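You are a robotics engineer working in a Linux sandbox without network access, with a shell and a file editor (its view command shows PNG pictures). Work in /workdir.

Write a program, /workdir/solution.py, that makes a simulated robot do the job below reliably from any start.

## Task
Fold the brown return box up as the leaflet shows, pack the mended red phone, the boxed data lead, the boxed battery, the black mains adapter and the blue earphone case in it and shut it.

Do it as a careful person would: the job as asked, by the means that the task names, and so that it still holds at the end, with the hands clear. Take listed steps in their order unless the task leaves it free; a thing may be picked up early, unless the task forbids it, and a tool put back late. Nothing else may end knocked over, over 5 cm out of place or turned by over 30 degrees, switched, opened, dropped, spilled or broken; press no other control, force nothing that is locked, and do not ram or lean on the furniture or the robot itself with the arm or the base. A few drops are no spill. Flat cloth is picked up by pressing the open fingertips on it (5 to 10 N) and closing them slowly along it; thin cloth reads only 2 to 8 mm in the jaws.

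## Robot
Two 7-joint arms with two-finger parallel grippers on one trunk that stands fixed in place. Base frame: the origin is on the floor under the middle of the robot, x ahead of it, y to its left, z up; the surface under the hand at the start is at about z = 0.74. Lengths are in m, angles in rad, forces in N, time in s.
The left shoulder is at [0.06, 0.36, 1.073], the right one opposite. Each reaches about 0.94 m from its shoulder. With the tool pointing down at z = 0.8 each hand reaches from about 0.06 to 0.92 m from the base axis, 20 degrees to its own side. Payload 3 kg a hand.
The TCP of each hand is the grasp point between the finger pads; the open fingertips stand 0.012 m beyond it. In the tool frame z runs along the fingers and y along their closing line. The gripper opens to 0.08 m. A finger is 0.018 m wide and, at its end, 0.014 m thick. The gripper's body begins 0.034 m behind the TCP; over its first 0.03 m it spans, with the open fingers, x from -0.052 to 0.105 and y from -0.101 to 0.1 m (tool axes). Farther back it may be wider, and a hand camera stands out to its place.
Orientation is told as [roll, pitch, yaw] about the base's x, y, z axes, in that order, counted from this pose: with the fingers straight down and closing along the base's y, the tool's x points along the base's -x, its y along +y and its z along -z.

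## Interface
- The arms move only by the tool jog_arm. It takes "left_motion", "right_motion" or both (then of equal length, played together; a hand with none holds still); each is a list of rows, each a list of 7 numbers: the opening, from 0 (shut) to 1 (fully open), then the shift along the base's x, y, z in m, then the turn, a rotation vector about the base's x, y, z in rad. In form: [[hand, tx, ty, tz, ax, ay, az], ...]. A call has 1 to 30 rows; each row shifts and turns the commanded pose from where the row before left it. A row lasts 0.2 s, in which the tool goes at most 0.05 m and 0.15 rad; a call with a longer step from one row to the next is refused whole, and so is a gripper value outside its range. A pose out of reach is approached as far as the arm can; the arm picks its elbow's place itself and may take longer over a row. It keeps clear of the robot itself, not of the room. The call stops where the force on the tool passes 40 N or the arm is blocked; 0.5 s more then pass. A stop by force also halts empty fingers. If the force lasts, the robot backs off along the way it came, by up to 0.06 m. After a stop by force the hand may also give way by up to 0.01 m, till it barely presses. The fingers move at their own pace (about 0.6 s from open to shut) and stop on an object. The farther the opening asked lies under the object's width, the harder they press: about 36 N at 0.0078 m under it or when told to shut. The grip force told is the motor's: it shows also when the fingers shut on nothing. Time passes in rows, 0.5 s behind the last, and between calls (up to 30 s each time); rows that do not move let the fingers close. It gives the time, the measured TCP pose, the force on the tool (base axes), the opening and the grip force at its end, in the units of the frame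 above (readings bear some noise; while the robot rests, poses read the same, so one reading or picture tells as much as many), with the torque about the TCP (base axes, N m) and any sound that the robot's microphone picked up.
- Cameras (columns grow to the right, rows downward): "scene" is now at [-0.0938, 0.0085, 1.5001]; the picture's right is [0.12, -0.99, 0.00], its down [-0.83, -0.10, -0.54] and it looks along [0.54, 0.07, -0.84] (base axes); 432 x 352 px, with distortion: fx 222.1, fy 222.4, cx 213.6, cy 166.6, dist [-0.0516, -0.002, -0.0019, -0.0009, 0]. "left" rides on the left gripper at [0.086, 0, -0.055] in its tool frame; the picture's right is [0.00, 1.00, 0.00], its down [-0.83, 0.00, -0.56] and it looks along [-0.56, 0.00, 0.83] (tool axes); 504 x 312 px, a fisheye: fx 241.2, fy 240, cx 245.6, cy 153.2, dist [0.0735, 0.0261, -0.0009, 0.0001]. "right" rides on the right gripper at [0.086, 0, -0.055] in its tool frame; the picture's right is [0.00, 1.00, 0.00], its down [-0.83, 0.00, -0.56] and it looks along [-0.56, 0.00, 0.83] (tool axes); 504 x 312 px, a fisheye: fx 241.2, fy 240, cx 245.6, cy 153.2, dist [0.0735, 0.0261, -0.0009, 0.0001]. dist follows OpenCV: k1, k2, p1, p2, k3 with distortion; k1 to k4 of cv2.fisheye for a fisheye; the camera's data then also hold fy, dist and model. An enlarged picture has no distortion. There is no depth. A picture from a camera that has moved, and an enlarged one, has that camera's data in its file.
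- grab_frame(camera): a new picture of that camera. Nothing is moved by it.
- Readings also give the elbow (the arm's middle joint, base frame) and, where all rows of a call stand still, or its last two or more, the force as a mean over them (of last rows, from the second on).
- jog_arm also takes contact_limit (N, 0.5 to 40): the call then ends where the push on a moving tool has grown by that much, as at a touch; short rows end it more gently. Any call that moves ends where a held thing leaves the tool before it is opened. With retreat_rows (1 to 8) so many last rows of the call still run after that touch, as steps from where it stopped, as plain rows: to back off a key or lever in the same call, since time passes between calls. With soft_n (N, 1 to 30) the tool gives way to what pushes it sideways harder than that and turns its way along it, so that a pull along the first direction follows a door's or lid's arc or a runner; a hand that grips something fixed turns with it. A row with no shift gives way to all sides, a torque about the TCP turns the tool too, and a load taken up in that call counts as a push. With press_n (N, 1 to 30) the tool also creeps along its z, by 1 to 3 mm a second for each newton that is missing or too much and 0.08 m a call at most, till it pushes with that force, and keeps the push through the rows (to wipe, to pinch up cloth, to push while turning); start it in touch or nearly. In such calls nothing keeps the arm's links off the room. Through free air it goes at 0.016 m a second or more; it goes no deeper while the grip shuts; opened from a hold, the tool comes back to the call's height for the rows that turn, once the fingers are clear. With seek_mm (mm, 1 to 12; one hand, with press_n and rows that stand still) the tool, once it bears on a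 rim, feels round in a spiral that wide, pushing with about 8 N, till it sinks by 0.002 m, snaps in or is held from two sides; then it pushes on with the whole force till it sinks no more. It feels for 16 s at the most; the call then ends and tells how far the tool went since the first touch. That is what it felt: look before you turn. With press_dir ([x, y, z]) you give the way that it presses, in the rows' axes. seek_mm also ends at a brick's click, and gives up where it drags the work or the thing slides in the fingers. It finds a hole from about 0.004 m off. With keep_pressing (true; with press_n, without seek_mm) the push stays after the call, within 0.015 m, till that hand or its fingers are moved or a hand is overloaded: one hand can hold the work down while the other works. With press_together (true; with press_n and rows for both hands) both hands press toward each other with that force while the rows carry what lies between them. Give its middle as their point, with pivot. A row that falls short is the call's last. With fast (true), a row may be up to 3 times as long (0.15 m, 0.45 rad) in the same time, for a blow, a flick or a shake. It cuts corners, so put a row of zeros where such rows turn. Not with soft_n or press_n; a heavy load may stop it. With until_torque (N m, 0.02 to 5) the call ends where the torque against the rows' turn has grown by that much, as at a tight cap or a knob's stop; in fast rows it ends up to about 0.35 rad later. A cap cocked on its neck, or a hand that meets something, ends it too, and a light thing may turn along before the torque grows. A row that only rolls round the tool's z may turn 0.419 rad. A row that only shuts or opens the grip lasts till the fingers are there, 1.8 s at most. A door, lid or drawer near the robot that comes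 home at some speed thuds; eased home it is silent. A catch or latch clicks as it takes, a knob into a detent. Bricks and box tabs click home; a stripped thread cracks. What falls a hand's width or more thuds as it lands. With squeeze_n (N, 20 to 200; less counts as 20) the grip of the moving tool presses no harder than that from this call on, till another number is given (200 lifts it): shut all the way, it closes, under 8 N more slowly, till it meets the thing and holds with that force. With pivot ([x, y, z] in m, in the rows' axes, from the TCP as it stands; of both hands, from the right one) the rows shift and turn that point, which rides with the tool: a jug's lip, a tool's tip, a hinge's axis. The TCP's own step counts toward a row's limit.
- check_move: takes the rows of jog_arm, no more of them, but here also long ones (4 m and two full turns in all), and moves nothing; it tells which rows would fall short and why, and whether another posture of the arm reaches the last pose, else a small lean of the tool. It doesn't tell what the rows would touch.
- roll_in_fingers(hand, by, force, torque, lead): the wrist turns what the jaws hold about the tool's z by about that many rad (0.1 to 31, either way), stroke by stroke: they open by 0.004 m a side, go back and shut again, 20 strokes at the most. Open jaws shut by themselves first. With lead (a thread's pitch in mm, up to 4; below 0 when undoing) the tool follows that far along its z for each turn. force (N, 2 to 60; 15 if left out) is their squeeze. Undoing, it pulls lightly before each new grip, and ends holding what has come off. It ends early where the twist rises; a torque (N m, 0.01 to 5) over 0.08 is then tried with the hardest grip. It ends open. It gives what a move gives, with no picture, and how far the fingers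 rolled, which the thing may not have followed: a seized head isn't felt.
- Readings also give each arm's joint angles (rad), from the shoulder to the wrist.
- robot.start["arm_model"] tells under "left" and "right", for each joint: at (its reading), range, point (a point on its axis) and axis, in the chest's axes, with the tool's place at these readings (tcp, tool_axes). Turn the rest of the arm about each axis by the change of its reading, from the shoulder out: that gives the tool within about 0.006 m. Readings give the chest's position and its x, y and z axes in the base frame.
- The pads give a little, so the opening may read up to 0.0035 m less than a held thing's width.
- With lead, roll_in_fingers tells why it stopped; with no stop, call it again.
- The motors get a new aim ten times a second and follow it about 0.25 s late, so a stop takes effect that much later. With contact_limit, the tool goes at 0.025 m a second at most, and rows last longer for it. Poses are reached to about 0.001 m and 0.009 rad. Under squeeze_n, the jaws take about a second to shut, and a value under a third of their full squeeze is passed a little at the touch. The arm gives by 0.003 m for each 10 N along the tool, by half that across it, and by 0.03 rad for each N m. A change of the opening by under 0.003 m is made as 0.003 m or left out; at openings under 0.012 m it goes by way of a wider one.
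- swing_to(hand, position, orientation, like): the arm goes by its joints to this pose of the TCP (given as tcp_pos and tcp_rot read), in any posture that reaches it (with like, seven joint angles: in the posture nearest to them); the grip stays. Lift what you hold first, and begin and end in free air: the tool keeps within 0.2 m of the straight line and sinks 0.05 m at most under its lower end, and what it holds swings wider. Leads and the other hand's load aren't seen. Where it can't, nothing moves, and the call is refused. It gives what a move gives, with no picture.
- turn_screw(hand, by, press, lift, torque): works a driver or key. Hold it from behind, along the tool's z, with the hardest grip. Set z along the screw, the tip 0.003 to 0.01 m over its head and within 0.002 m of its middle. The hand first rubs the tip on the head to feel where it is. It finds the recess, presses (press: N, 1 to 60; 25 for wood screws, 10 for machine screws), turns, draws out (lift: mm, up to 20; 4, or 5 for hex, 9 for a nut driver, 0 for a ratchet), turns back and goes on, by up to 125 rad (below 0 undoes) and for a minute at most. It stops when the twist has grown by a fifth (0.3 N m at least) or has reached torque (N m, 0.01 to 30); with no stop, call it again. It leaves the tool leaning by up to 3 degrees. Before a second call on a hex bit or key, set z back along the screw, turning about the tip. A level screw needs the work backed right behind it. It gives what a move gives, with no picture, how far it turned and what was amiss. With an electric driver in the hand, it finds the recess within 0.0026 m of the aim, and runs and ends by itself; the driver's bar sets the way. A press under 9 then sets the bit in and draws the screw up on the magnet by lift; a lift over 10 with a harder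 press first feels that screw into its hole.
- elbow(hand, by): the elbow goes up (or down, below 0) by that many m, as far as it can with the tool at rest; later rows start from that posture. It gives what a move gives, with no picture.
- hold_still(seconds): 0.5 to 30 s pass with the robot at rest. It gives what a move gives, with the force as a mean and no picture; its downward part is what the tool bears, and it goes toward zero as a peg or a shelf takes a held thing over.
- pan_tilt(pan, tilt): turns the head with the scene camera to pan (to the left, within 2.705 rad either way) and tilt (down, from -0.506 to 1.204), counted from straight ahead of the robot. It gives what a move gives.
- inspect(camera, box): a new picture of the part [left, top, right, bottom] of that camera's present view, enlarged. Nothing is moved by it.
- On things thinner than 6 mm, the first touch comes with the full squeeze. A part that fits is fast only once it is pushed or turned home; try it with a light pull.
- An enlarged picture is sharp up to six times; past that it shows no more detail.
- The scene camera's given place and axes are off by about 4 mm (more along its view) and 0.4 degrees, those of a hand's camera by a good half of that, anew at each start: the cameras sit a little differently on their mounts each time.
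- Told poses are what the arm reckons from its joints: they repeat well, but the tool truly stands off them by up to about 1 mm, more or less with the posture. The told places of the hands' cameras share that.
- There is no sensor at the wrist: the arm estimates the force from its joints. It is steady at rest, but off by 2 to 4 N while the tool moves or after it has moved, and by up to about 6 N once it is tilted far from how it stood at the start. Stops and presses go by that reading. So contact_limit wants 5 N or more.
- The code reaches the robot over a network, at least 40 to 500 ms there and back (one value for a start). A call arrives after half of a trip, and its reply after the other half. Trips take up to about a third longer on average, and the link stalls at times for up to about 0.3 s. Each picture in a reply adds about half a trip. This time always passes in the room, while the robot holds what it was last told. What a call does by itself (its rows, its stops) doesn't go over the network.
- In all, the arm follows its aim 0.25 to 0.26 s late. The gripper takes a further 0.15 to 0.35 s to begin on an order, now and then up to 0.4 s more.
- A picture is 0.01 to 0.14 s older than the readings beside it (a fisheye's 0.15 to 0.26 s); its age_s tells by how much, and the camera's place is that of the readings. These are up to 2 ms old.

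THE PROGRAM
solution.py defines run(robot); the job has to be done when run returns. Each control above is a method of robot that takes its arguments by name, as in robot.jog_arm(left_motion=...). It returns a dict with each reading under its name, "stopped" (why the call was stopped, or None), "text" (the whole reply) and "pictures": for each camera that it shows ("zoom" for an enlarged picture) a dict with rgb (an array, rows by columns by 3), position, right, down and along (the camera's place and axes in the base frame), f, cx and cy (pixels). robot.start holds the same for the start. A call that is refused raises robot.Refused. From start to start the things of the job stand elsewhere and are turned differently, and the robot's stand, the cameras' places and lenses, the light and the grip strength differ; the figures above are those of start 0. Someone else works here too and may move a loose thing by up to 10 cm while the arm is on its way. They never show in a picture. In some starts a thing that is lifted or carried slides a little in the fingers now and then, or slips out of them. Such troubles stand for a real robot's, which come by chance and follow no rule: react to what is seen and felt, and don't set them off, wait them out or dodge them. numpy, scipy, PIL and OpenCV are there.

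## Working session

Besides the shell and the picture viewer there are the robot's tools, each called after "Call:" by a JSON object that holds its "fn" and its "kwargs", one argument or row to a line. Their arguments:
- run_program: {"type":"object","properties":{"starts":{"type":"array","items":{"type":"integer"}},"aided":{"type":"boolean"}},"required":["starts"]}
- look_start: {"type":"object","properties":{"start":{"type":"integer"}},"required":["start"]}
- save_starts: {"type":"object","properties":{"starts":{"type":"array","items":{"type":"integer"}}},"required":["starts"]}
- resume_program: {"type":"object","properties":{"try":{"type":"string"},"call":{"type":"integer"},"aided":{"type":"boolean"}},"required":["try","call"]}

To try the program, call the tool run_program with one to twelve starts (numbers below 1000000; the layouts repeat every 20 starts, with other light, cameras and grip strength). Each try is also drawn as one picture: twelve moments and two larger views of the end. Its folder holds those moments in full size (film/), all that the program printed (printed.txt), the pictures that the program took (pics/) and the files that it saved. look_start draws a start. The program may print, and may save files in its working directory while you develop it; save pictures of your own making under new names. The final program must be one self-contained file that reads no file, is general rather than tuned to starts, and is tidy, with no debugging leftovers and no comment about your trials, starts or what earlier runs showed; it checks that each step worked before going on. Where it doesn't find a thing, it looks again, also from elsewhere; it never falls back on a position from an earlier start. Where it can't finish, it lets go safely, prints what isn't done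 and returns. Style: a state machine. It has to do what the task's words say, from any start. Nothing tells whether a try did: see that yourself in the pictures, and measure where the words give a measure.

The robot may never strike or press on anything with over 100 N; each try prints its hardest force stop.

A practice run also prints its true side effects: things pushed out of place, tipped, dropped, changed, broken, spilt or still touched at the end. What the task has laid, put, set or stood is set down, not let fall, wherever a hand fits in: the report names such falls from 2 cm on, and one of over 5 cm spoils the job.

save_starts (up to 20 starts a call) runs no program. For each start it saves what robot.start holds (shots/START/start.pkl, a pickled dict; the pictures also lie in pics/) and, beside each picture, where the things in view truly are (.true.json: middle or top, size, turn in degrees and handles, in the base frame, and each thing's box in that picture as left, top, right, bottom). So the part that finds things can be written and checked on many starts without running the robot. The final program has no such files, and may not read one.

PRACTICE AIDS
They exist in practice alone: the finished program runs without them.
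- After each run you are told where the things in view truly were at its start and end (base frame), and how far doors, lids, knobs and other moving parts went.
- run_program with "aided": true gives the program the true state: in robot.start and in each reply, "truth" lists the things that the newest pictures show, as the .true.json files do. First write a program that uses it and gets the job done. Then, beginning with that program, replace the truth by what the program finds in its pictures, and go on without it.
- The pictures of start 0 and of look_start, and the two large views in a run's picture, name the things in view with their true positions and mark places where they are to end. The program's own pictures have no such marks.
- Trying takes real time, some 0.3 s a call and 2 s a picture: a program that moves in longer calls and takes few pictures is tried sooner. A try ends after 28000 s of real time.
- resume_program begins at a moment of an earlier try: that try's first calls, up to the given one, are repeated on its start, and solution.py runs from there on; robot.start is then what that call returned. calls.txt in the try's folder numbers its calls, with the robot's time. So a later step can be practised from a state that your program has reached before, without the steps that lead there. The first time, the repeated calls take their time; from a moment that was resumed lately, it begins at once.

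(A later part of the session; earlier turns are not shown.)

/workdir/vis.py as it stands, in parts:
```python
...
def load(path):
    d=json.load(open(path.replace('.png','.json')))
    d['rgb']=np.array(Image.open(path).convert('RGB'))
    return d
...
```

```bash
cd /workdir && ls && cat lib.py && cat mk.sh last.sh && cat vis.py
```

```text
last.sh
lib.py
mk.sh
pics
runs
shots
solution.py
start0
v
vis.py
import numpy as np, cv2, pickle, re
from scipy.spatial.transform import Rotation as Rot, Slerp
np.set_printoptions(precision=4,suppress=True,linewidth=200)
R0=np.diag([-1.,1,-1])
rad=np.radians
def rx(a): return Rot.from_rotvec([rad(a),0,0]).as_matrix()
def ry(a): return Rot.from_rotvec([0,rad(a),0]).as_matrix()
def rz(a): return Rot.from_rotvec([0,0,rad(a)]).as_matrix()
def A(*x): return np.array(x,float)
def S(a): return np.sin(rad(a))
def C(a): return np.cos(rad(a))
HANDS=('left','right')
class Bot:
    def __init__(s,robot):
        s.robot=robot; s.T={}; s.take(robot.start)
        if not hasattr(s,'r'): s.wait()
        s.op={h:min(1,round(s.r[h+'_width']/0.08,2)) for h in HANDS}
        s.cmd={h:(s.pos(h),s.rot(h)) for h in HANDS}
        s.cam=None
    def take(s,r):
        if 'left_tcp_pos' in r: s.r=r
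        for t in r.get('truth') or []: s.T[t['name'].replace('brown return box ','')]=t
        s.last=r
        extra=[l[:150] for l in r['text'].split('\n') if not re.match(r'(left_|right_|chest|head|clock|taken|\w+ joints allow)',l) and 'times; it has' not in l and 'as much as was asked' not in l]
        if extra: print('  TEXT',extra)
        return r
    def pos(s,h): return np.array(s.r[h+'_tcp_pos'])
    def rot(s,h): return Rot.from_euler('xyz',s.r[h+'_tcp_rot']).as_matrix()@R0
    def force(s,h): return np.array(s.r[h+'_force'])
    def sync(s,h): s.cmd[h]=(s.pos(h),s.rot(h))
    def rows(s,paths,step=0.04,turn=0.13):
        cur={h:s.cmd[h] for h in paths}; out={h:[] for h in paths}
        for k in range(max(len(p) for p in paths.values())):
            n=1; seg={}
            for h in paths:
                w=paths[h][min(k,len(paths[h])-1)]; p=cur[h][0] if w[0] is None else np.array(w[0],float); R=cur[h][1] if len(w)<2 or w[1] is None else w[1]
                if len(w)>2 and w[2] is not None: s.op[h]=w[2]
                d=p-cur[h][0]; v=Rot.from_matrix(R@cur[h][1].T).as_rotvec()
                n=max(n,int(np.ceil(np.linalg.norm(d)/step)),int(np.ceil(np.linalg.norm(v)/turn))); seg[h]=(d,v); cur[h]=(p,R)
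            for h in paths: out[h]+=[[float(s.op[h]),*map(float,seg[h][0]/n),*map(float,seg[h][1]/n)]]*n
        return out
    def send(s,rows,**kw):
        r=s.take(s.robot.jog_arm(**{h+'_motion':v for h,v in rows.items()},**kw))
        for h,v in rows.items():
            p,R=s.cmd[h]; m=re.search(r'in row (\d+)',r['stopped'] or '')
            for i,x in enumerate(v):
                x=np.array(x)
                if m and i==int(m.group(1))-1:
                    d=x[1:4]; 
                    if d@d>0: p=p+d*((s.pos(h)-p)@d)/(d@d)
                    break
                p=p+x[1:4]; R=Rot.from_rotvec(x[4:]).as_matrix()@R
            s.cmd[h]=(p,R)
            if r['stopped'] and 'as much as was asked' not in r['stopped'] or 'press_n' in kw or 'soft_n' in kw: s.sync(h)
            elif np.linalg.norm(s.pos(h)-p)>0.012: print('  SHORT',h,s.pos(h)-p); s.sync(h); r['stopped']='short'
        return r
    def move(s,left=None,right=None,step=0.04,turn=0.13,**kw):
        paths={h:p for h,p in(('left',left),('right',right)) if p is not None}
        rows=s.rows(paths,step,turn); n=len(next(iter(rows.values())))
        for i in range(0,n,30):
            r=s.send({h:v[i:i+30] for h,v in rows.items()},**kw)
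            if r['stopped']: break
        return r
    def go(s,h,p=None,R=None,op=None,**kw): return s.move(**{h:[(p,R,op)]},**kw)
    def path(s,h,w,**kw): return s.move(**{h:w},**kw)
    def jog(s,h,rows,**kw): return s.send({h:[[s.op[h],*map(float,x)] for x in rows]},**kw)
    def snap(s,c='scene'): return s.take(s.robot.grab_frame(camera=c))['pictures'][c]
    def zoom(s,box,c='scene'): return s.take(s.robot.inspect(camera=c,box=[int(b) for b in box]))['pictures']['zoom']
    def wait(s,t=0.5): return s.take(s.robot.hold_still(seconds=t))
    def frame(s,c=None,yaw=None):
        if c is None:
            b=s.T['brown return box']; yaw=b['yaw']; c=b['centre']
        s.c=A(*c[:2],0.74); s.yaw=yaw; s.Q=rz(yaw)
    def W(s,u,v,z): return s.c+s.Q@A(u,v,z)
    def B(s,p): return s.Q.T@(np.array(p)-s.c)
    def show(s,tag,h=None):
        t=''
        for k in ([h] if h else HANDS): t+=f" {k[0]} {np.round(s.B(s.pos(k))*1000,1)} e{np.round(s.Q.T@(s.pos(k)-s.cmd[k][0])*1000,1)} F{np.round(s.Q.T@s.force(k),1)} w{s.r[k+'_width']}"
        print(f"{tag} t={s.r['clock']}",re.sub(r' +',' ',t))
    def angles(s):
        tr=s.last.get('truth') or []
        b=[t for t in tr if t['name']=='brown return box']
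        print('     ',{t['name'][17:]:t['now'] for t in tr if 'now' in t and abs(t['now'])>0.4},[(t['centre'],t['yaw'],t['tilt']) for t in b])
    def view(s,X,half=60):
        if s.cam is None: s.cam=s.robot.start['pictures'].get('scene') or s.snap()
        p=s.cam
        X=np.array(X)-p['position']; u=p['f']*(X@p['right'])/(X@p['along'])+p['cx']; v=p['f']*(X@p['down'])/(X@p['along'])+p['cy']
        z=s.zoom([max(0,u-half),max(0,v-half*.81),u+half,v+half*.81]); s.angles(); return z
    def M(s,u,v,z): return s.W(u/1000,v/1000,z/1000)
    def ori(s,cam,lean=0,roll=0):
        # cam: direction of the camera side in the box frame (deg); lean: away from the camera side; roll about the horizontal camera direction
        return s.Q@rz(cam-180)@rx(-roll)@ry(lean)@R0
    def here(s,h): return s.B(s.cmd[h][0])*1000
    def hold(s,h,u,v,R,op=1,n=25,z=16):
        s.go(h,s.M(u,v,z+12),R,op)
        s.go(h,s.M(u,v,z-10),contact_limit=7,step=0.004)
        s.jog(h,[[0]*6]*4,press_n=n,press_dir=[0,0,-1],keep_pressing=True); s.show('hold',h)
    def fix(s):
        t=s.T['brown return box']; yaw=t['yaw']
        s.frame(t['centre'],yaw)

    def arc(s,hinge,n,a,rr,off=1.5,half=12.5,drop=14.2):
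        n=A(*n,0); z=A(0,0,1)
        return A(*hinge,1.5)+rr*(C(a)*n+S(a)*z)+off*(S(a)*n-C(a)*z)+half*n+drop*z
    def P(s,h,pts,**kw): return s.path(h,[(s.M(*p),) for p in pts],**kw)
    def lift(s,h,hinge,n,r,R,top=45):
        n3=A(*n,0); M=lambda p:s.M(*p)
        e=s.arc(hinge,n,0,r)
        s.go(h,M(e+n3*7+A(0,0,10)),R,0)
        s.go(h,M(e+n3*7+A(0,0,-1)),contact_limit=5,step=0.003); z=s.here(h)[2]-0.7; e[2]=z
        s.go(h,M(e+n3*3),step=0.002); f0=s.Q.T@s.force(h)@n3
        for k in range(9):
            p=e-n3*1.5*k; s.go(h,M(p),step=0.002); f=s.Q.T@s.force(h)@n3-f0
            if f>6: break
        s.show(f'edge {k} f={f:.1f}',h); d=(s.B(s.pos(h))*1000-e)@n3
        s.P(h,[p+r*(C(a)*n3+A(0,0,S(a)))-r*n3+2.5*(n3-C(a)*n3-A(0,0,S(a))) for a in (2,5,9,14,20,26,32,38,top)],step=0.008); s.show('lift',h); s.angles()
        s.P(h,[p+(r+7)*(C(top)*n3+A(0,0,S(top)))-r*n3,p+n3*7+A(0,0,S(top)*r)]); s.angles()
        return d
    def over(s,h,hg,n,r,tops,rr=48):
        w=[s.arc(hg,n,0,r)+A(*n,0)*6+A(0,0,30),s.arc(hg,n,0,r)+A(*n,0)*4+A(0,0,6)]
        w+=[s.arc(hg,n,a,r)+A(0,0,-(r-rr)) for a in range(20,91,10)]
        w+=[s.arc(hg,n,a,rr) for a in range(100,tops[0],10)]
        s.P(h,w,step=0.015)
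        for a in tops:
            s.P(h,[s.arc(hg,n,a,rr)],step=0.005); s.show(f'fold{a}',h); s.angles()
            if s.force(h)[2]>22: break
        s.P(h,[s.arc(hg,n,a,rr) for a in range(a-10,89,-15)]+[s.arc(hg,n,75,r),s.arc(hg,n,75,r)+A(0,0,40)],step=0.015); s.angles()
    def up(s,h,z=130):
        p=s.here(h); s.go(h,s.M(p[0],p[1],z))
#!/bin/bash
cat /workdir/lib.py - > /workdir/solution.py
#!/bin/bash
ls -d /workdir/runs/* | sort -V | tail -1
import numpy as np, cv2, json
from PIL import Image
def load(path):
    d=json.load(open(path.replace('.png','.json')))
    d['rgb']=np.array(Image.open(path).convert('RGB'))
    return d
def project(p,X):
    X=np.asarray(X,float)-np.array(p['position'])
    x=X@np.array(p['right']); y=X@np.array(p['down']); z=X@np.array(p['along'])
    fy=p.get('fy',p['f']); m=p.get('model')
    if m=='fisheye':
        r=np.hypot(x,y); th=np.arctan2(r,z); k=p['dist']
        t=th*(1+k[0]*th**2+k[1]*th**4+k[2]*th**6+k[3]*th**8)
        s=t/np.maximum(r,1e-12); a,b=x*s,y*s
    else:
        a,b=x/z,y/z
        if m=='radial':
            k1,k2,p1,p2,k3=p['dist']; r2=a*a+b*b; g=1+k1*r2+k2*r2*r2+k3*r2**3
            a,b=a*g+2*p1*a*b+p2*(r2+2*a*a),b*g+p1*(r2+2*b*b)+2*p2*a*b
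    return np.stack([p['f']*a+p['cx'],fy*b+p['cy']],-1)
def ortho(p,c,yaw,ur,vr,z,res=0.0005):
    # rows: +u up ; columns: +v left
    u=np.arange(ur[1],ur[0],-res); v=np.arange(vr[1],vr[0],-res)
    U,V=np.meshgrid(u,v,indexing='ij')
    X=np.stack([c[0]+U*np.cos(yaw)-V*np.sin(yaw),c[1]+U*np.sin(yaw)+V*np.cos(yaw),np.full_like(U,z)],-1)
    q=project(p,X).astype(np.float32)
    return cv2.remap(p['rgb'],q[...,0],q[...,1],cv2.INTER_CUBIC)
def montage(paths,out,cols=3,w=None,labels=True):
    ims=[Image.open(p).convert('RGB') if isinstance(p,str) else Image.fromarray(p) for p in paths]
    if w: ims=[im.resize((w,int(im.size[1]*w/im.size[0])),Image.LANCZOS) for im in ims]
    W=max(i.size[0] for i in ims); H=max(i.size[1] for i in ims)
    M=Image.new('RGB',(W*cols,H*((len(ims)+cols-1)//cols)))
    from PIL import ImageDraw
    for j,im in enumerate(ims):
        if labels and isinstance(paths[j],str): ImageDraw.Draw(im).text((3,3),paths[j].split('/')[-1][:-4],fill=(255,255,0))
        M.paste(im,((j%cols)*W,(j//cols)*H))
    M.save(out)
```

```bash
cd /workdir && sed -n '/^def run/,$p' solution.py; ls runs; ls runs/011_start0; cat runs/011_start0/calls.txt | tail -30
```

```text
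def run(robot):
    b=Bot(robot); b.frame((0.434,0.16),2.7); M=b.M
    RL=b.ori(-90,25); RR=b.ori(90,20)
    b.move(left=[(M(40,150,200),RL,0),(M(40,70,50),)],right=[(M(-150,-200,200),RR,0),(M(-190,-50,100),)])
    b.hold('left',45,70,RL,0,z=18)
    b.view(M(0,50,0),90)
    n=(-1,0)
    d=b.lift('right',(-111.5,0),n,61.5,RR); print('d',d)
    b.over('right',(-111.5-d,-70),n,61.5,(140,150,155,160,165,170,175))
    b.view(M(0,50,0),70)
    b.path('left',[(M(45,70,100),),(M(45,250,200),)])
    # shift
    R=b.ori(90,0)
    b.path('right',[(M(-118,40,100),R,0.5),(M(-118,40,50),)]); b.go('right',op=0,squeeze_n=20); b.wait(1); b.show('grip','right'); b.angles()
    p=b.cmd['right'][0]; b.go('right',p+A(-0.03,-0.0,0),rz(-2.7)@R,step=0.01,turn=0.03); b.show('slid','right'); b.angles()
    b.go('right',op=0.5); b.up('right'); b.view(M(0,50,0),70); b.fix()
002_start0
003_start0
004_start0
005_start0
006_start0
007_start0
008_start0
009_start0
010_start0
011_start0
calls.txt
film
film.png
pics
printed.txt
solution.py
2 5.2 s jog_arm
3 7.0 s jog_arm
4 8.4 s jog_arm
5 8.6 s inspect
6 9.9 s jog_arm
7 11.6 s jog_arm
8 12.8 s jog_arm
9 13.9 s jog_arm
10 14.8 s jog_arm
11 15.6 s jog_arm
12 16.5 s jog_arm
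13 18.9 s jog_arm
14 20.0 s jog_arm
15 24.5 s jog_arm
16 25.5 s jog_arm
17 26.6 s jog_arm
18 27.4 s jog_arm
19 28.3 s jog_arm
20 29.1 s jog_arm
21 30.0 s jog_arm
22 32.7 s jog_arm
23 32.8 s inspect
24 36.1 s jog_arm
25 38.2 s jog_arm
26 41.4 s jog_arm
27 43.1 s hold_still
28 44.3 s jog_arm
29 45.6 s jog_arm
30 46.4 s jog_arm
31 46.6 s inspect
```

View /workdir/start0/pics/000_scene.png

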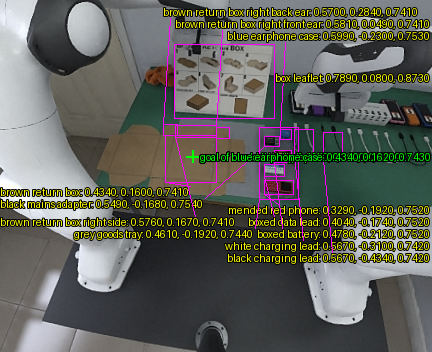

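```bash
cd /workdir && ls v pics runs/011_start0/pics runs/011_start0/film; cat runs/011_start0/printed.txt
```

```text
pics:

runs/011_start0/film:
00_0s.png
01_5s.png
02_12s.png
03_12s.png
04_19s.png
05_24s.png
06_30s.png
07_36s.png
08_41s.png
09_41s.png
10_46s.png
11_47s.png

runs/011_start0/pics:
000_left.json
000_left.png
000_right.json
000_right.png
000_scene.json
000_scene.png
006_zoom.json
006_zoom.png
028_zoom.json
028_zoom.png
039_zoom.json
039_zoom.png

v:
blank.png
leaf.png
m.png
ortho.png
s0.png
scenes0.png
scenes1.png
hold t=8.4  l [44.4 70.2 17.2] e[0. 0. 0.] F[-6.1 -0.1 23.7] w0.0
      {} [([0.434, 0.16, 0.741], 3.0, 0)]
edge 3 f=6.1 t=16.5  r [-184.8 -0.5 14.3] e[-3.8 -0.5 0.5] F[-9.1 -4.9 3. ] w0.0
lift t=18.9  r [-168. -0.9 55.2] e[-4.3 -0.9 -0.3] F[-9.1 -2.9 0.8] w0.0
      {'left side': 42.5} [([0.435, 0.16, 0.741], 3.0, 0)]
      {'left side': 16.3} [([0.435, 0.16, 0.741], 3.0, 0)]
d -0.6715497354916522
fold140 t=25.5  r [-89. -70. 49.8] e[-1.5 0. 2.1] F[-5.9 -1.5 4.2] w0.0
      {'left front ear': -2.5, 'left side': 136.2, 'left back ear': -2.5} [([0.435, 0.16, 0.741], 3.0, 0)]
fold150 t=26.6  r [-84.8 -70.1 45. ] e[-2.3 -0.1 4. ] F[-7.4 -3. 8.6] w0.0
      {'left front ear': -14.0, 'left side': 142.2, 'left back ear': -14.0} [([0.435, 0.16, 0.741], 3.0, 0)]
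fold155 t=27.4  r [-82.8 -70.1 42.4] e[-2.3 -0.1 5.1] F[-7.5 -2.7 11.3] w0.0
      {'left front ear': -22.8, 'left side': 145.5, 'left back ear': -22.8} [([0.435, 0.16, 0.741], 3.0, 0)]
fold160 t=28.3  r [-81.1 -69.9 39.5] e[-2.3 0.1 6. ] F[-9.6 -5.1 13.8] w0.0
      {'left front ear': -32.4, 'left side': 148.7, 'left back ear': -32.3} [([0.435, 0.16, 0.741], 3.0, 0)]
fold165 t=29.1  r [-79.3 -69.9 36.3] e[-1.9 0.1 6.7] F[-7.9 -3.6 15.9] w0.0
      {'left front ear': -46.5, 'left side': 153.0, 'left back ear': -50.1} [([0.435, 0.16, 0.741], 3.0, 0)]
fold170 t=30.0  r [-78.5 -69.9 34.9] e[-2.2 0.1 9.4] F[-8.7 -3.7 22.5] w0.0
      {'left front ear': -47.2, 'left side': 153.8, 'left back ear': -53.9} [([0.435, 0.16, 0.741], 3.0, 0)]
      {'left front ear': -21.6, 'left side': 85.7, 'left back ear': -24.2} [([0.435, 0.16, 0.741], 3.0, 0)]
      {'left front ear': -21.6, 'left side': 85.7, 'left back ear': -24.2} [([0.435, 0.16, 0.741], 3.0, 0)]
grip t=43.1  r [-118.8 40. 49.4] e[-0.8 0. -0.6] F[-0.8 -0.3 -0.6] w0.003
      {'left side': 89.8, 'left back ear': -24.2, 'left front ear': -21.6} [([0.427, 0.161, 0.742], 3.0, 0)]
slid t=44.3  r [-148.2 40.8 49.5] e[-0.3 -0.6 -0.5] F[-0.8 -0.2 -1.1] w0.003
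      {'left side': 89.9, 'left back ear': -24.2, 'left front ear': -21.6} [([0.395, 0.154, 0.742], 0.0, 0)]
  TEXT ['right hand out of reach, approached as far as the arm can: row 1 (row 1: the arm would meet the other arm; short by 0.015 m and 0.0 rad)']
  SHORT right [-0.0006 -0.0003 -0.0548]
      {'left side': 85.7, 'left back ear': -24.2, 'left front ear': -21.6} [([0.395, 0.154, 0.742], 0.0, 0)]
```

View /workdir/runs/011_start0/film.png

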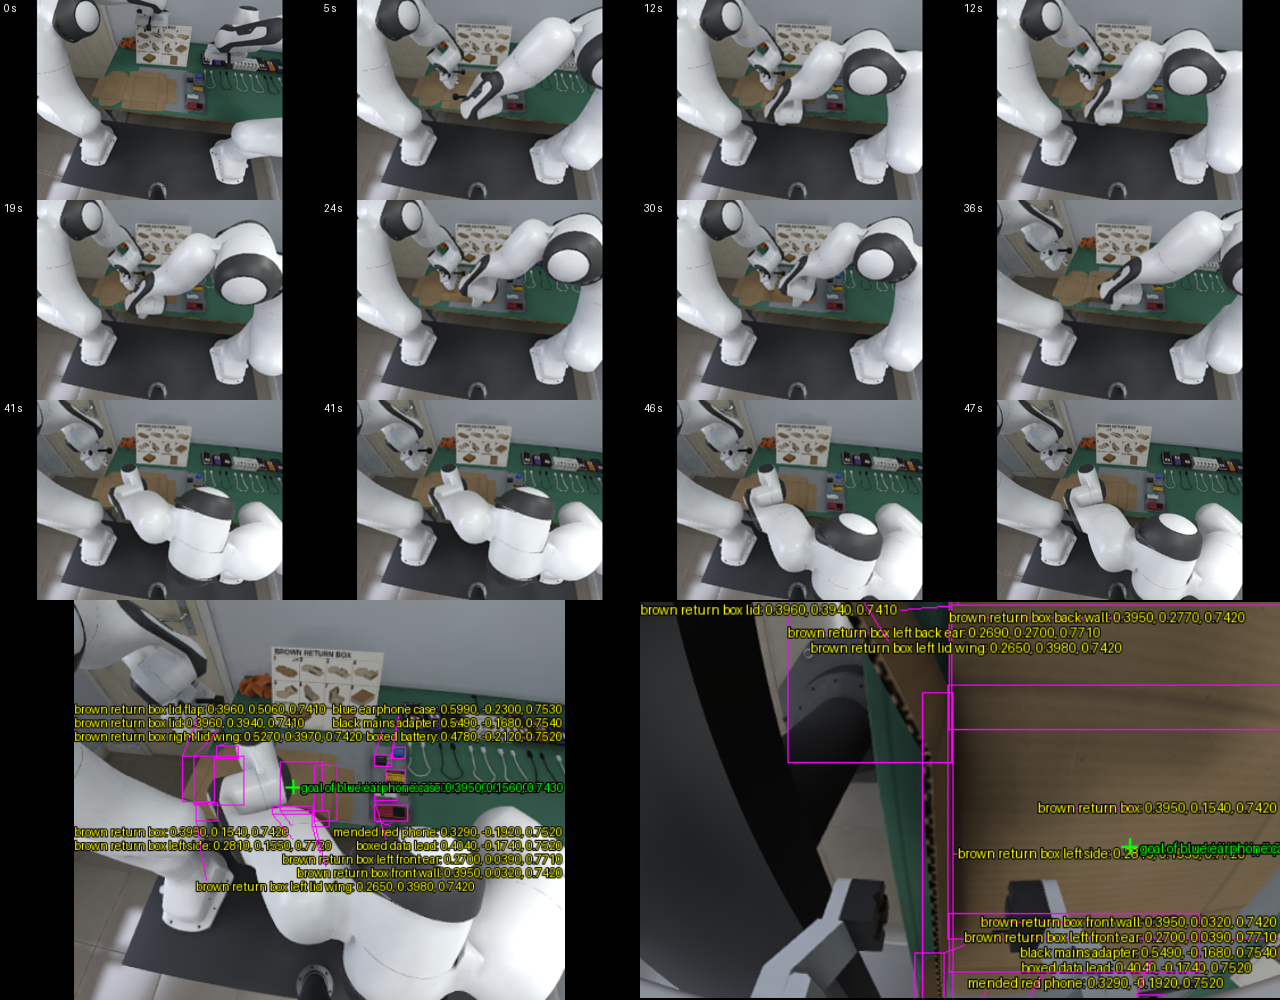

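View /workdir/v/leaf.png

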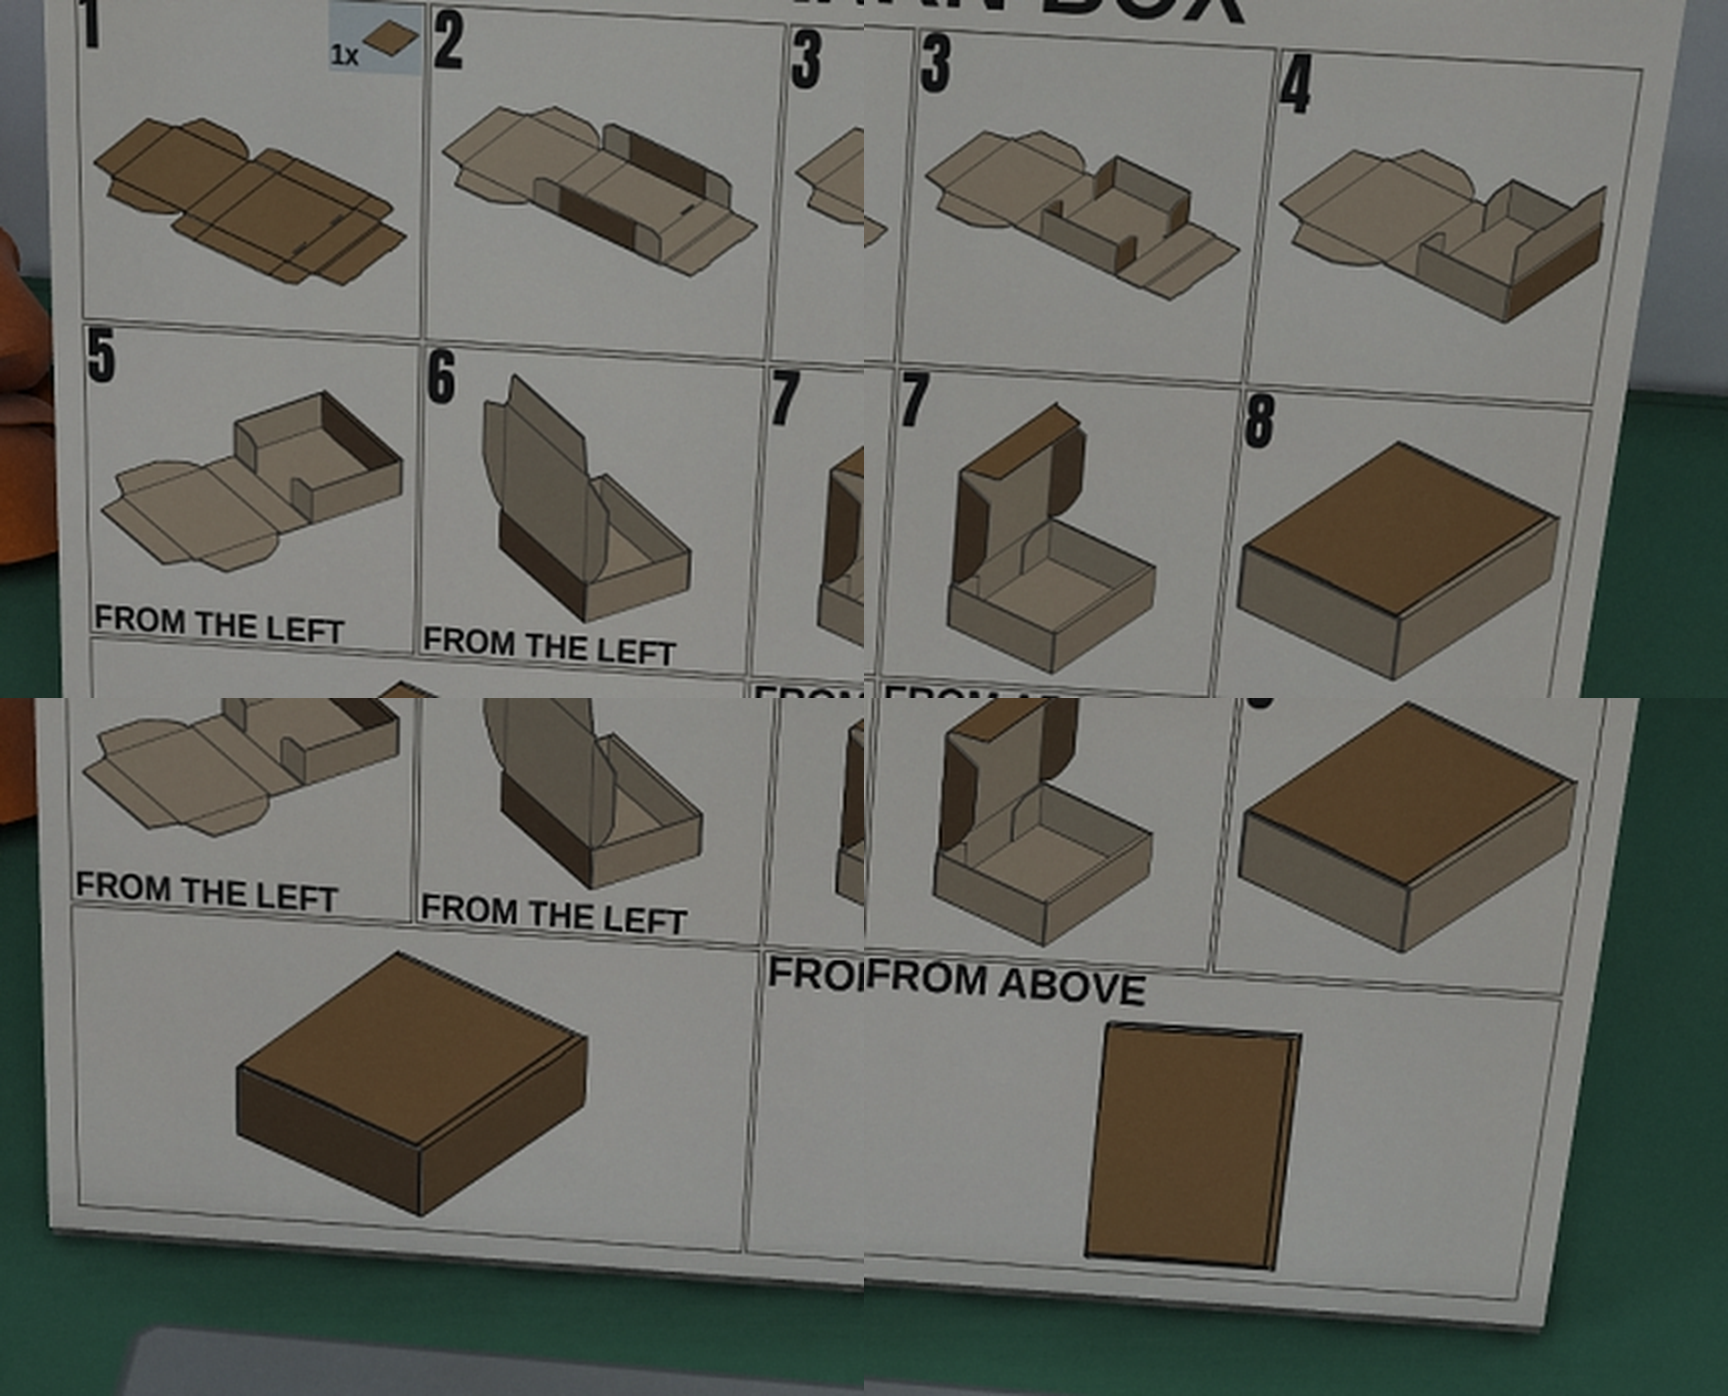

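View /workdir/v/blank.png

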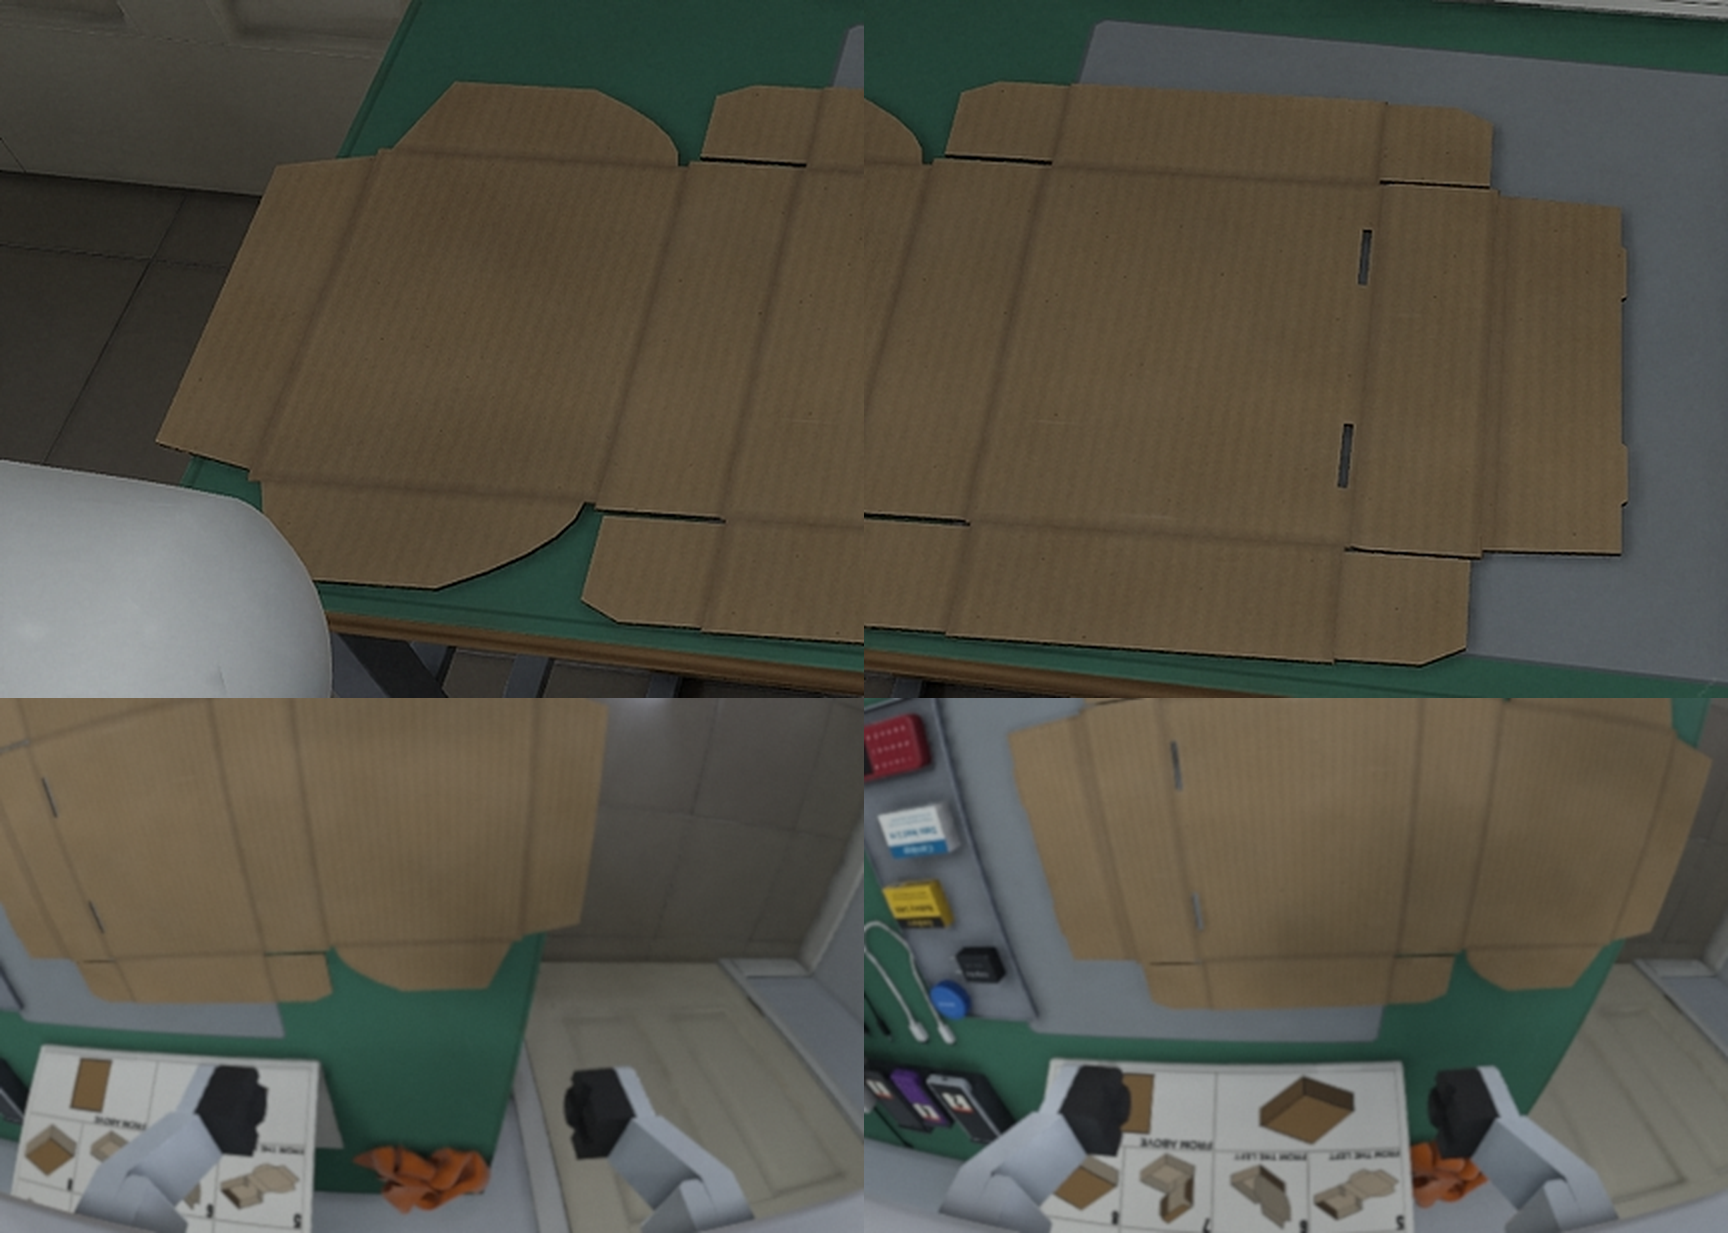

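```bash
cd /workdir && python3 -c "
import pickle,json
d=pickle.load(open('shots/0/start.pkl','rb'))
print(d.keys())
print(json.dumps(d['arm_model'],default=str))
print(d['text'][:3000])
"; ls shots/0 shots/0/pics; cat shots/0/pics/*scene.true.json | head -c 5000
```

```text
dict_keys(['stopped', 'text', 'clock', 'left_tcp_pos', 'left_tcp_rot', 'left_force', 'left_ft_torque', 'left_width', 'left_grasp_force', 'left_joint angles', 'left_elbow', 'right_tcp_pos', 'right_tcp_rot', 'right_force', 'right_ft_torque', 'right_width', 'right_grasp_force', 'right_joint angles', 'right_elbow', 'chest position', 'chest axes', 'head pan, tilt', 'pictures', 'arm_model'])
{"left": {"at": [0.23265, 0.34767, 0.12339, 1.65806, -0.04538, 1.13935, 0.36914], "range": [[-2.86234, 2.86234], [-1.72788, 1.72788], [-2.86234, 2.86234], [0.10472, 3.03687], [-2.86234, 2.86234], [-0.57596, 3.12414], [-3.64774, 2.07694]], "point": [[0.06, 0.36, 0.0], [0.06, 0.36, 0.0], [0.1648, 0.3352, 0.2971], [0.2373, 0.3075, 0.2692], [0.5963, 0.1732, 0.1832], [0.5963, 0.1732, 0.1832], [0.6783, 0.1415, 0.0761]], "axis": [[0.0, 0.0, -1.0], [0.2305, 0.9731, 0.0], [-0.3316, 0.0786, -0.9401], [0.3414, 0.939, -0.042], [-0.8472, 0.3268, 0.4188], [0.3595, 0.9332, -0.0008], [0.0009, 0.0005, 1.0]], "slides": [false, false, false, false, false, false, false], "tcp": [0.6782, 0.1415, -0.0239], "tool_axes": [[-1.0, -0.0015, 0.0009], [-0.0015, 1.0, -0.0005], [-0.0009, -0.0005, -1.0]]}, "right": {"at": [0.10804, -0.32376, 0.10821, 2.57855, 0.04259, 0.88541, 0.18256], "range": [[-2.86234, 2.86234], [-1.72788, 1.72788], [-2.86234, 2.86234], [0.10472, 3.03687], [-2.86234, 2.86234], [-0.57596, 3.12414], [-3.64774, 2.07694]], "point": [[0.06, -0.36, 0.0], [0.06, -0.36, 0.0], [-0.0399, -0.3708, 0.2996], [0.0364, -0.3536, 0.3257], [0.3794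, -0.2865, 0.1464], [0.3794, -0.2865, 0.1464], [0.466, -0.2706, 0.0394]], "axis": [[0.0, 0.0, 1.0], [-0.1079, 0.9942, 0.0], [-0.3162, -0.0343, 0.9481], [-0.209, 0.9773, -0.0343], [0.7613, 0.1406, -0.6329], [-0.1828, 0.9832, -0.0014], [0.0003, -0.0014, -1.0]], "slides": [false, false, false, false, false, false, false], "tcp": [0.466, -0.2707, -0.0606], "tool_axes": [[-1.0, -0.0013, -0.0003], [-0.0013, 1.0, -0.0014], [0.0003, -0.0014, -1.0]]}}
clock: 0.0
left_tcp_pos: [0.6783, 0.1418, 1.0492]
left_tcp_rot: [0.0, 0.002, 0.002]
left_force: [0.0, 0.0, 0.0]
left_ft_torque: [0.0, 0.0, 0.0]
left_width: 0.08
left_grasp_force: 0.1
left_joint angles: [0.232, 0.347, 0.124, 1.658, -0.045, 1.14, 0.37]
left_elbow: [0.2371, 0.3079, 1.3419]
right_tcp_pos: [0.4661, -0.2706, 1.0125]
right_tcp_rot: [-0.002, 0.0, 0.002]
right_force: [0.0, 0.0, 0.0]
right_ft_torque: [0.0, 0.0, 0.0]
right_width: 0.08
right_grasp_force: 0.1
right_joint angles: [0.108, -0.323, 0.108, 2.578, 0.042, 0.885, 0.183]
right_elbow: [0.0371, -0.354, 1.399]
chest position: [0.0, -0.0, 1.0729]
chest axes: [[1.0, 0.0004, 0.0], [-0.0004, 1.0, 0.0], [0.0, 0.0, 1.0]]
head pan, tilt: [0.12, 0.995]
shots/0:
pics
start.pkl

shots/0/pics:
000_left.json
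000_left.png
000_left.true.json
000_right.json
000_right.png
000_right.true.json
000_scene.json
000_scene.png
000_scene.true.json
{"time_s": 0.0, "things": [{"name": "brown return box", "centre": [0.434, 0.16, 0.741], "size": [0.223, 0.183, 0.003], "yaw": 3.0, "tilt": 0, "foot_top_z": [0.74, 0.743], "box": [165, 135, 216, 182]}, {"name": "mended red phone", "centre": [0.329, -0.192, 0.752], "size": [0.102, 0.043, 0.016], "yaw": -90.0, "tilt": 0, "foot_top_z": [0.744, 0.76], "box": [264, 180, 293, 194]}, {"name": "brown return box inside", "top": [0.434, 0.162, 0.743], "size": [0.196, 0.146], "yaw": 3.0}, {"name": "boxed data lead", "centre": [0.404, -0.174, 0.752], "size": [0.072, 0.042, 0.017], "yaw": -90.0, "tilt": 0, "foot_top_z": [0.744, 0.761], "box": [264, 164, 284, 176]}, {"name": "boxed battery", "centre": [0.478, -0.212, 0.752], "size": [0.066, 0.046, 0.016], "yaw": -90.0, "tilt": 0, "foot_top_z": [0.744, 0.76], "box": [274, 150, 291, 162]}, {"name": "black mains adapter", "centre": [0.549, -0.168, 0.754], "size": [0.06, 0.036, 0.02], "yaw": -90.0, "tilt": 0, "foot_top_z": [0.744, 0.764], "box": [264, 136, 279, 146]}, {"name": "blue earphone case", "centre": [0.599, -0.23, 0.753], "size": [0.048, 0.048, 0.018], "yaw": -90.0, "tilt": 0, "foot_top_z": [0.744, 0.762], "box": [280, 129, 291, 139]}, {"name": "box leaflet", "centre": [0.789, 0.08, 0.873], "size": [0.42, 0.193, 0.265], "yaw": -89.0, "tilt": 0, "foot_top_z": [0.74, 1.005], "box": [174, 44, 274, 118]}, {"name": "grey goods tray", "centre": [0.461, -0.192, 0.744], "size": [0.14, 0.34, 0.009], "yaw": -90.0, "tilt": 0, "foot_top_z": [0.74, 0.749], "box": [259, 127, 298, 199]}, {"name": "white charging lead", "centre": [0.567, -0.31, 0.742], "corners": [[0.511, -0.287, 0.742], [0.514, -0.337, 0.742], [0.647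, -0.336, 0.744], [0.647, -0.284, 0.744]], "top_z": 0.744, "box": [294, 129, 313, 155]}, {"name": "brown return box right side", "centre": [0.576, 0.167, 0.741], "moves": "turns", "axis": [0.05, -1.0, 0.0], "pivot": [0.545, 0.165, 0.741], "now": 0.0, "shut_open": [90.0, 0.0], "box": [175, 125, 216, 137]}, {"name": "black charging lead", "centre": [0.567, -0.434, 0.742], "corners": [[0.512, -0.411, 0.742], [0.514, -0.461, 0.742], [0.647, -0.46, 0.744], [0.647, -0.408, 0.744]], "top_z": 0.744, "box": [323, 132, 342, 159]}, {"name": "brown return box right front ear", "centre": [0.581, 0.049, 0.741], "handles": [[0.578, 0.026, 0.741]], "moves": "turns", "axis": [-1.0, -0.05, 0.0], "pivot": [0.581, 0.079, 0.741], "now": -0.0, "shut_open": [90.0, 0.0], "box": [216, 127, 229, 138]}, {"name": "small flat plug", "centre": [0.666, -0.284, 0.744], "size": [0.012, 0.008, 0.042], "yaw": -90.0, "tilt": 90, "foot_top_z": [0.74, 0.748]}, {"name": "wide plug", "centre": [0.667, -0.336, 0.744], "size": [0.016, 0.009, 0.044], "yaw": -90.0, "tilt": 90, "foot_top_z": [0.74, 0.749]}, {"name": "brown return box right back ear", "centre": [0.57, 0.284, 0.741], "handles": [[0.565, 0.306, 0.741]], "moves": "turns", "axis": [1.0, 0.05, 0.0], "pivot": [0.573, 0.255, 0.741], "now": 0.0, "shut_open": [90.0, 0.0], "box": [163, 124, 177, 135]}]}
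```

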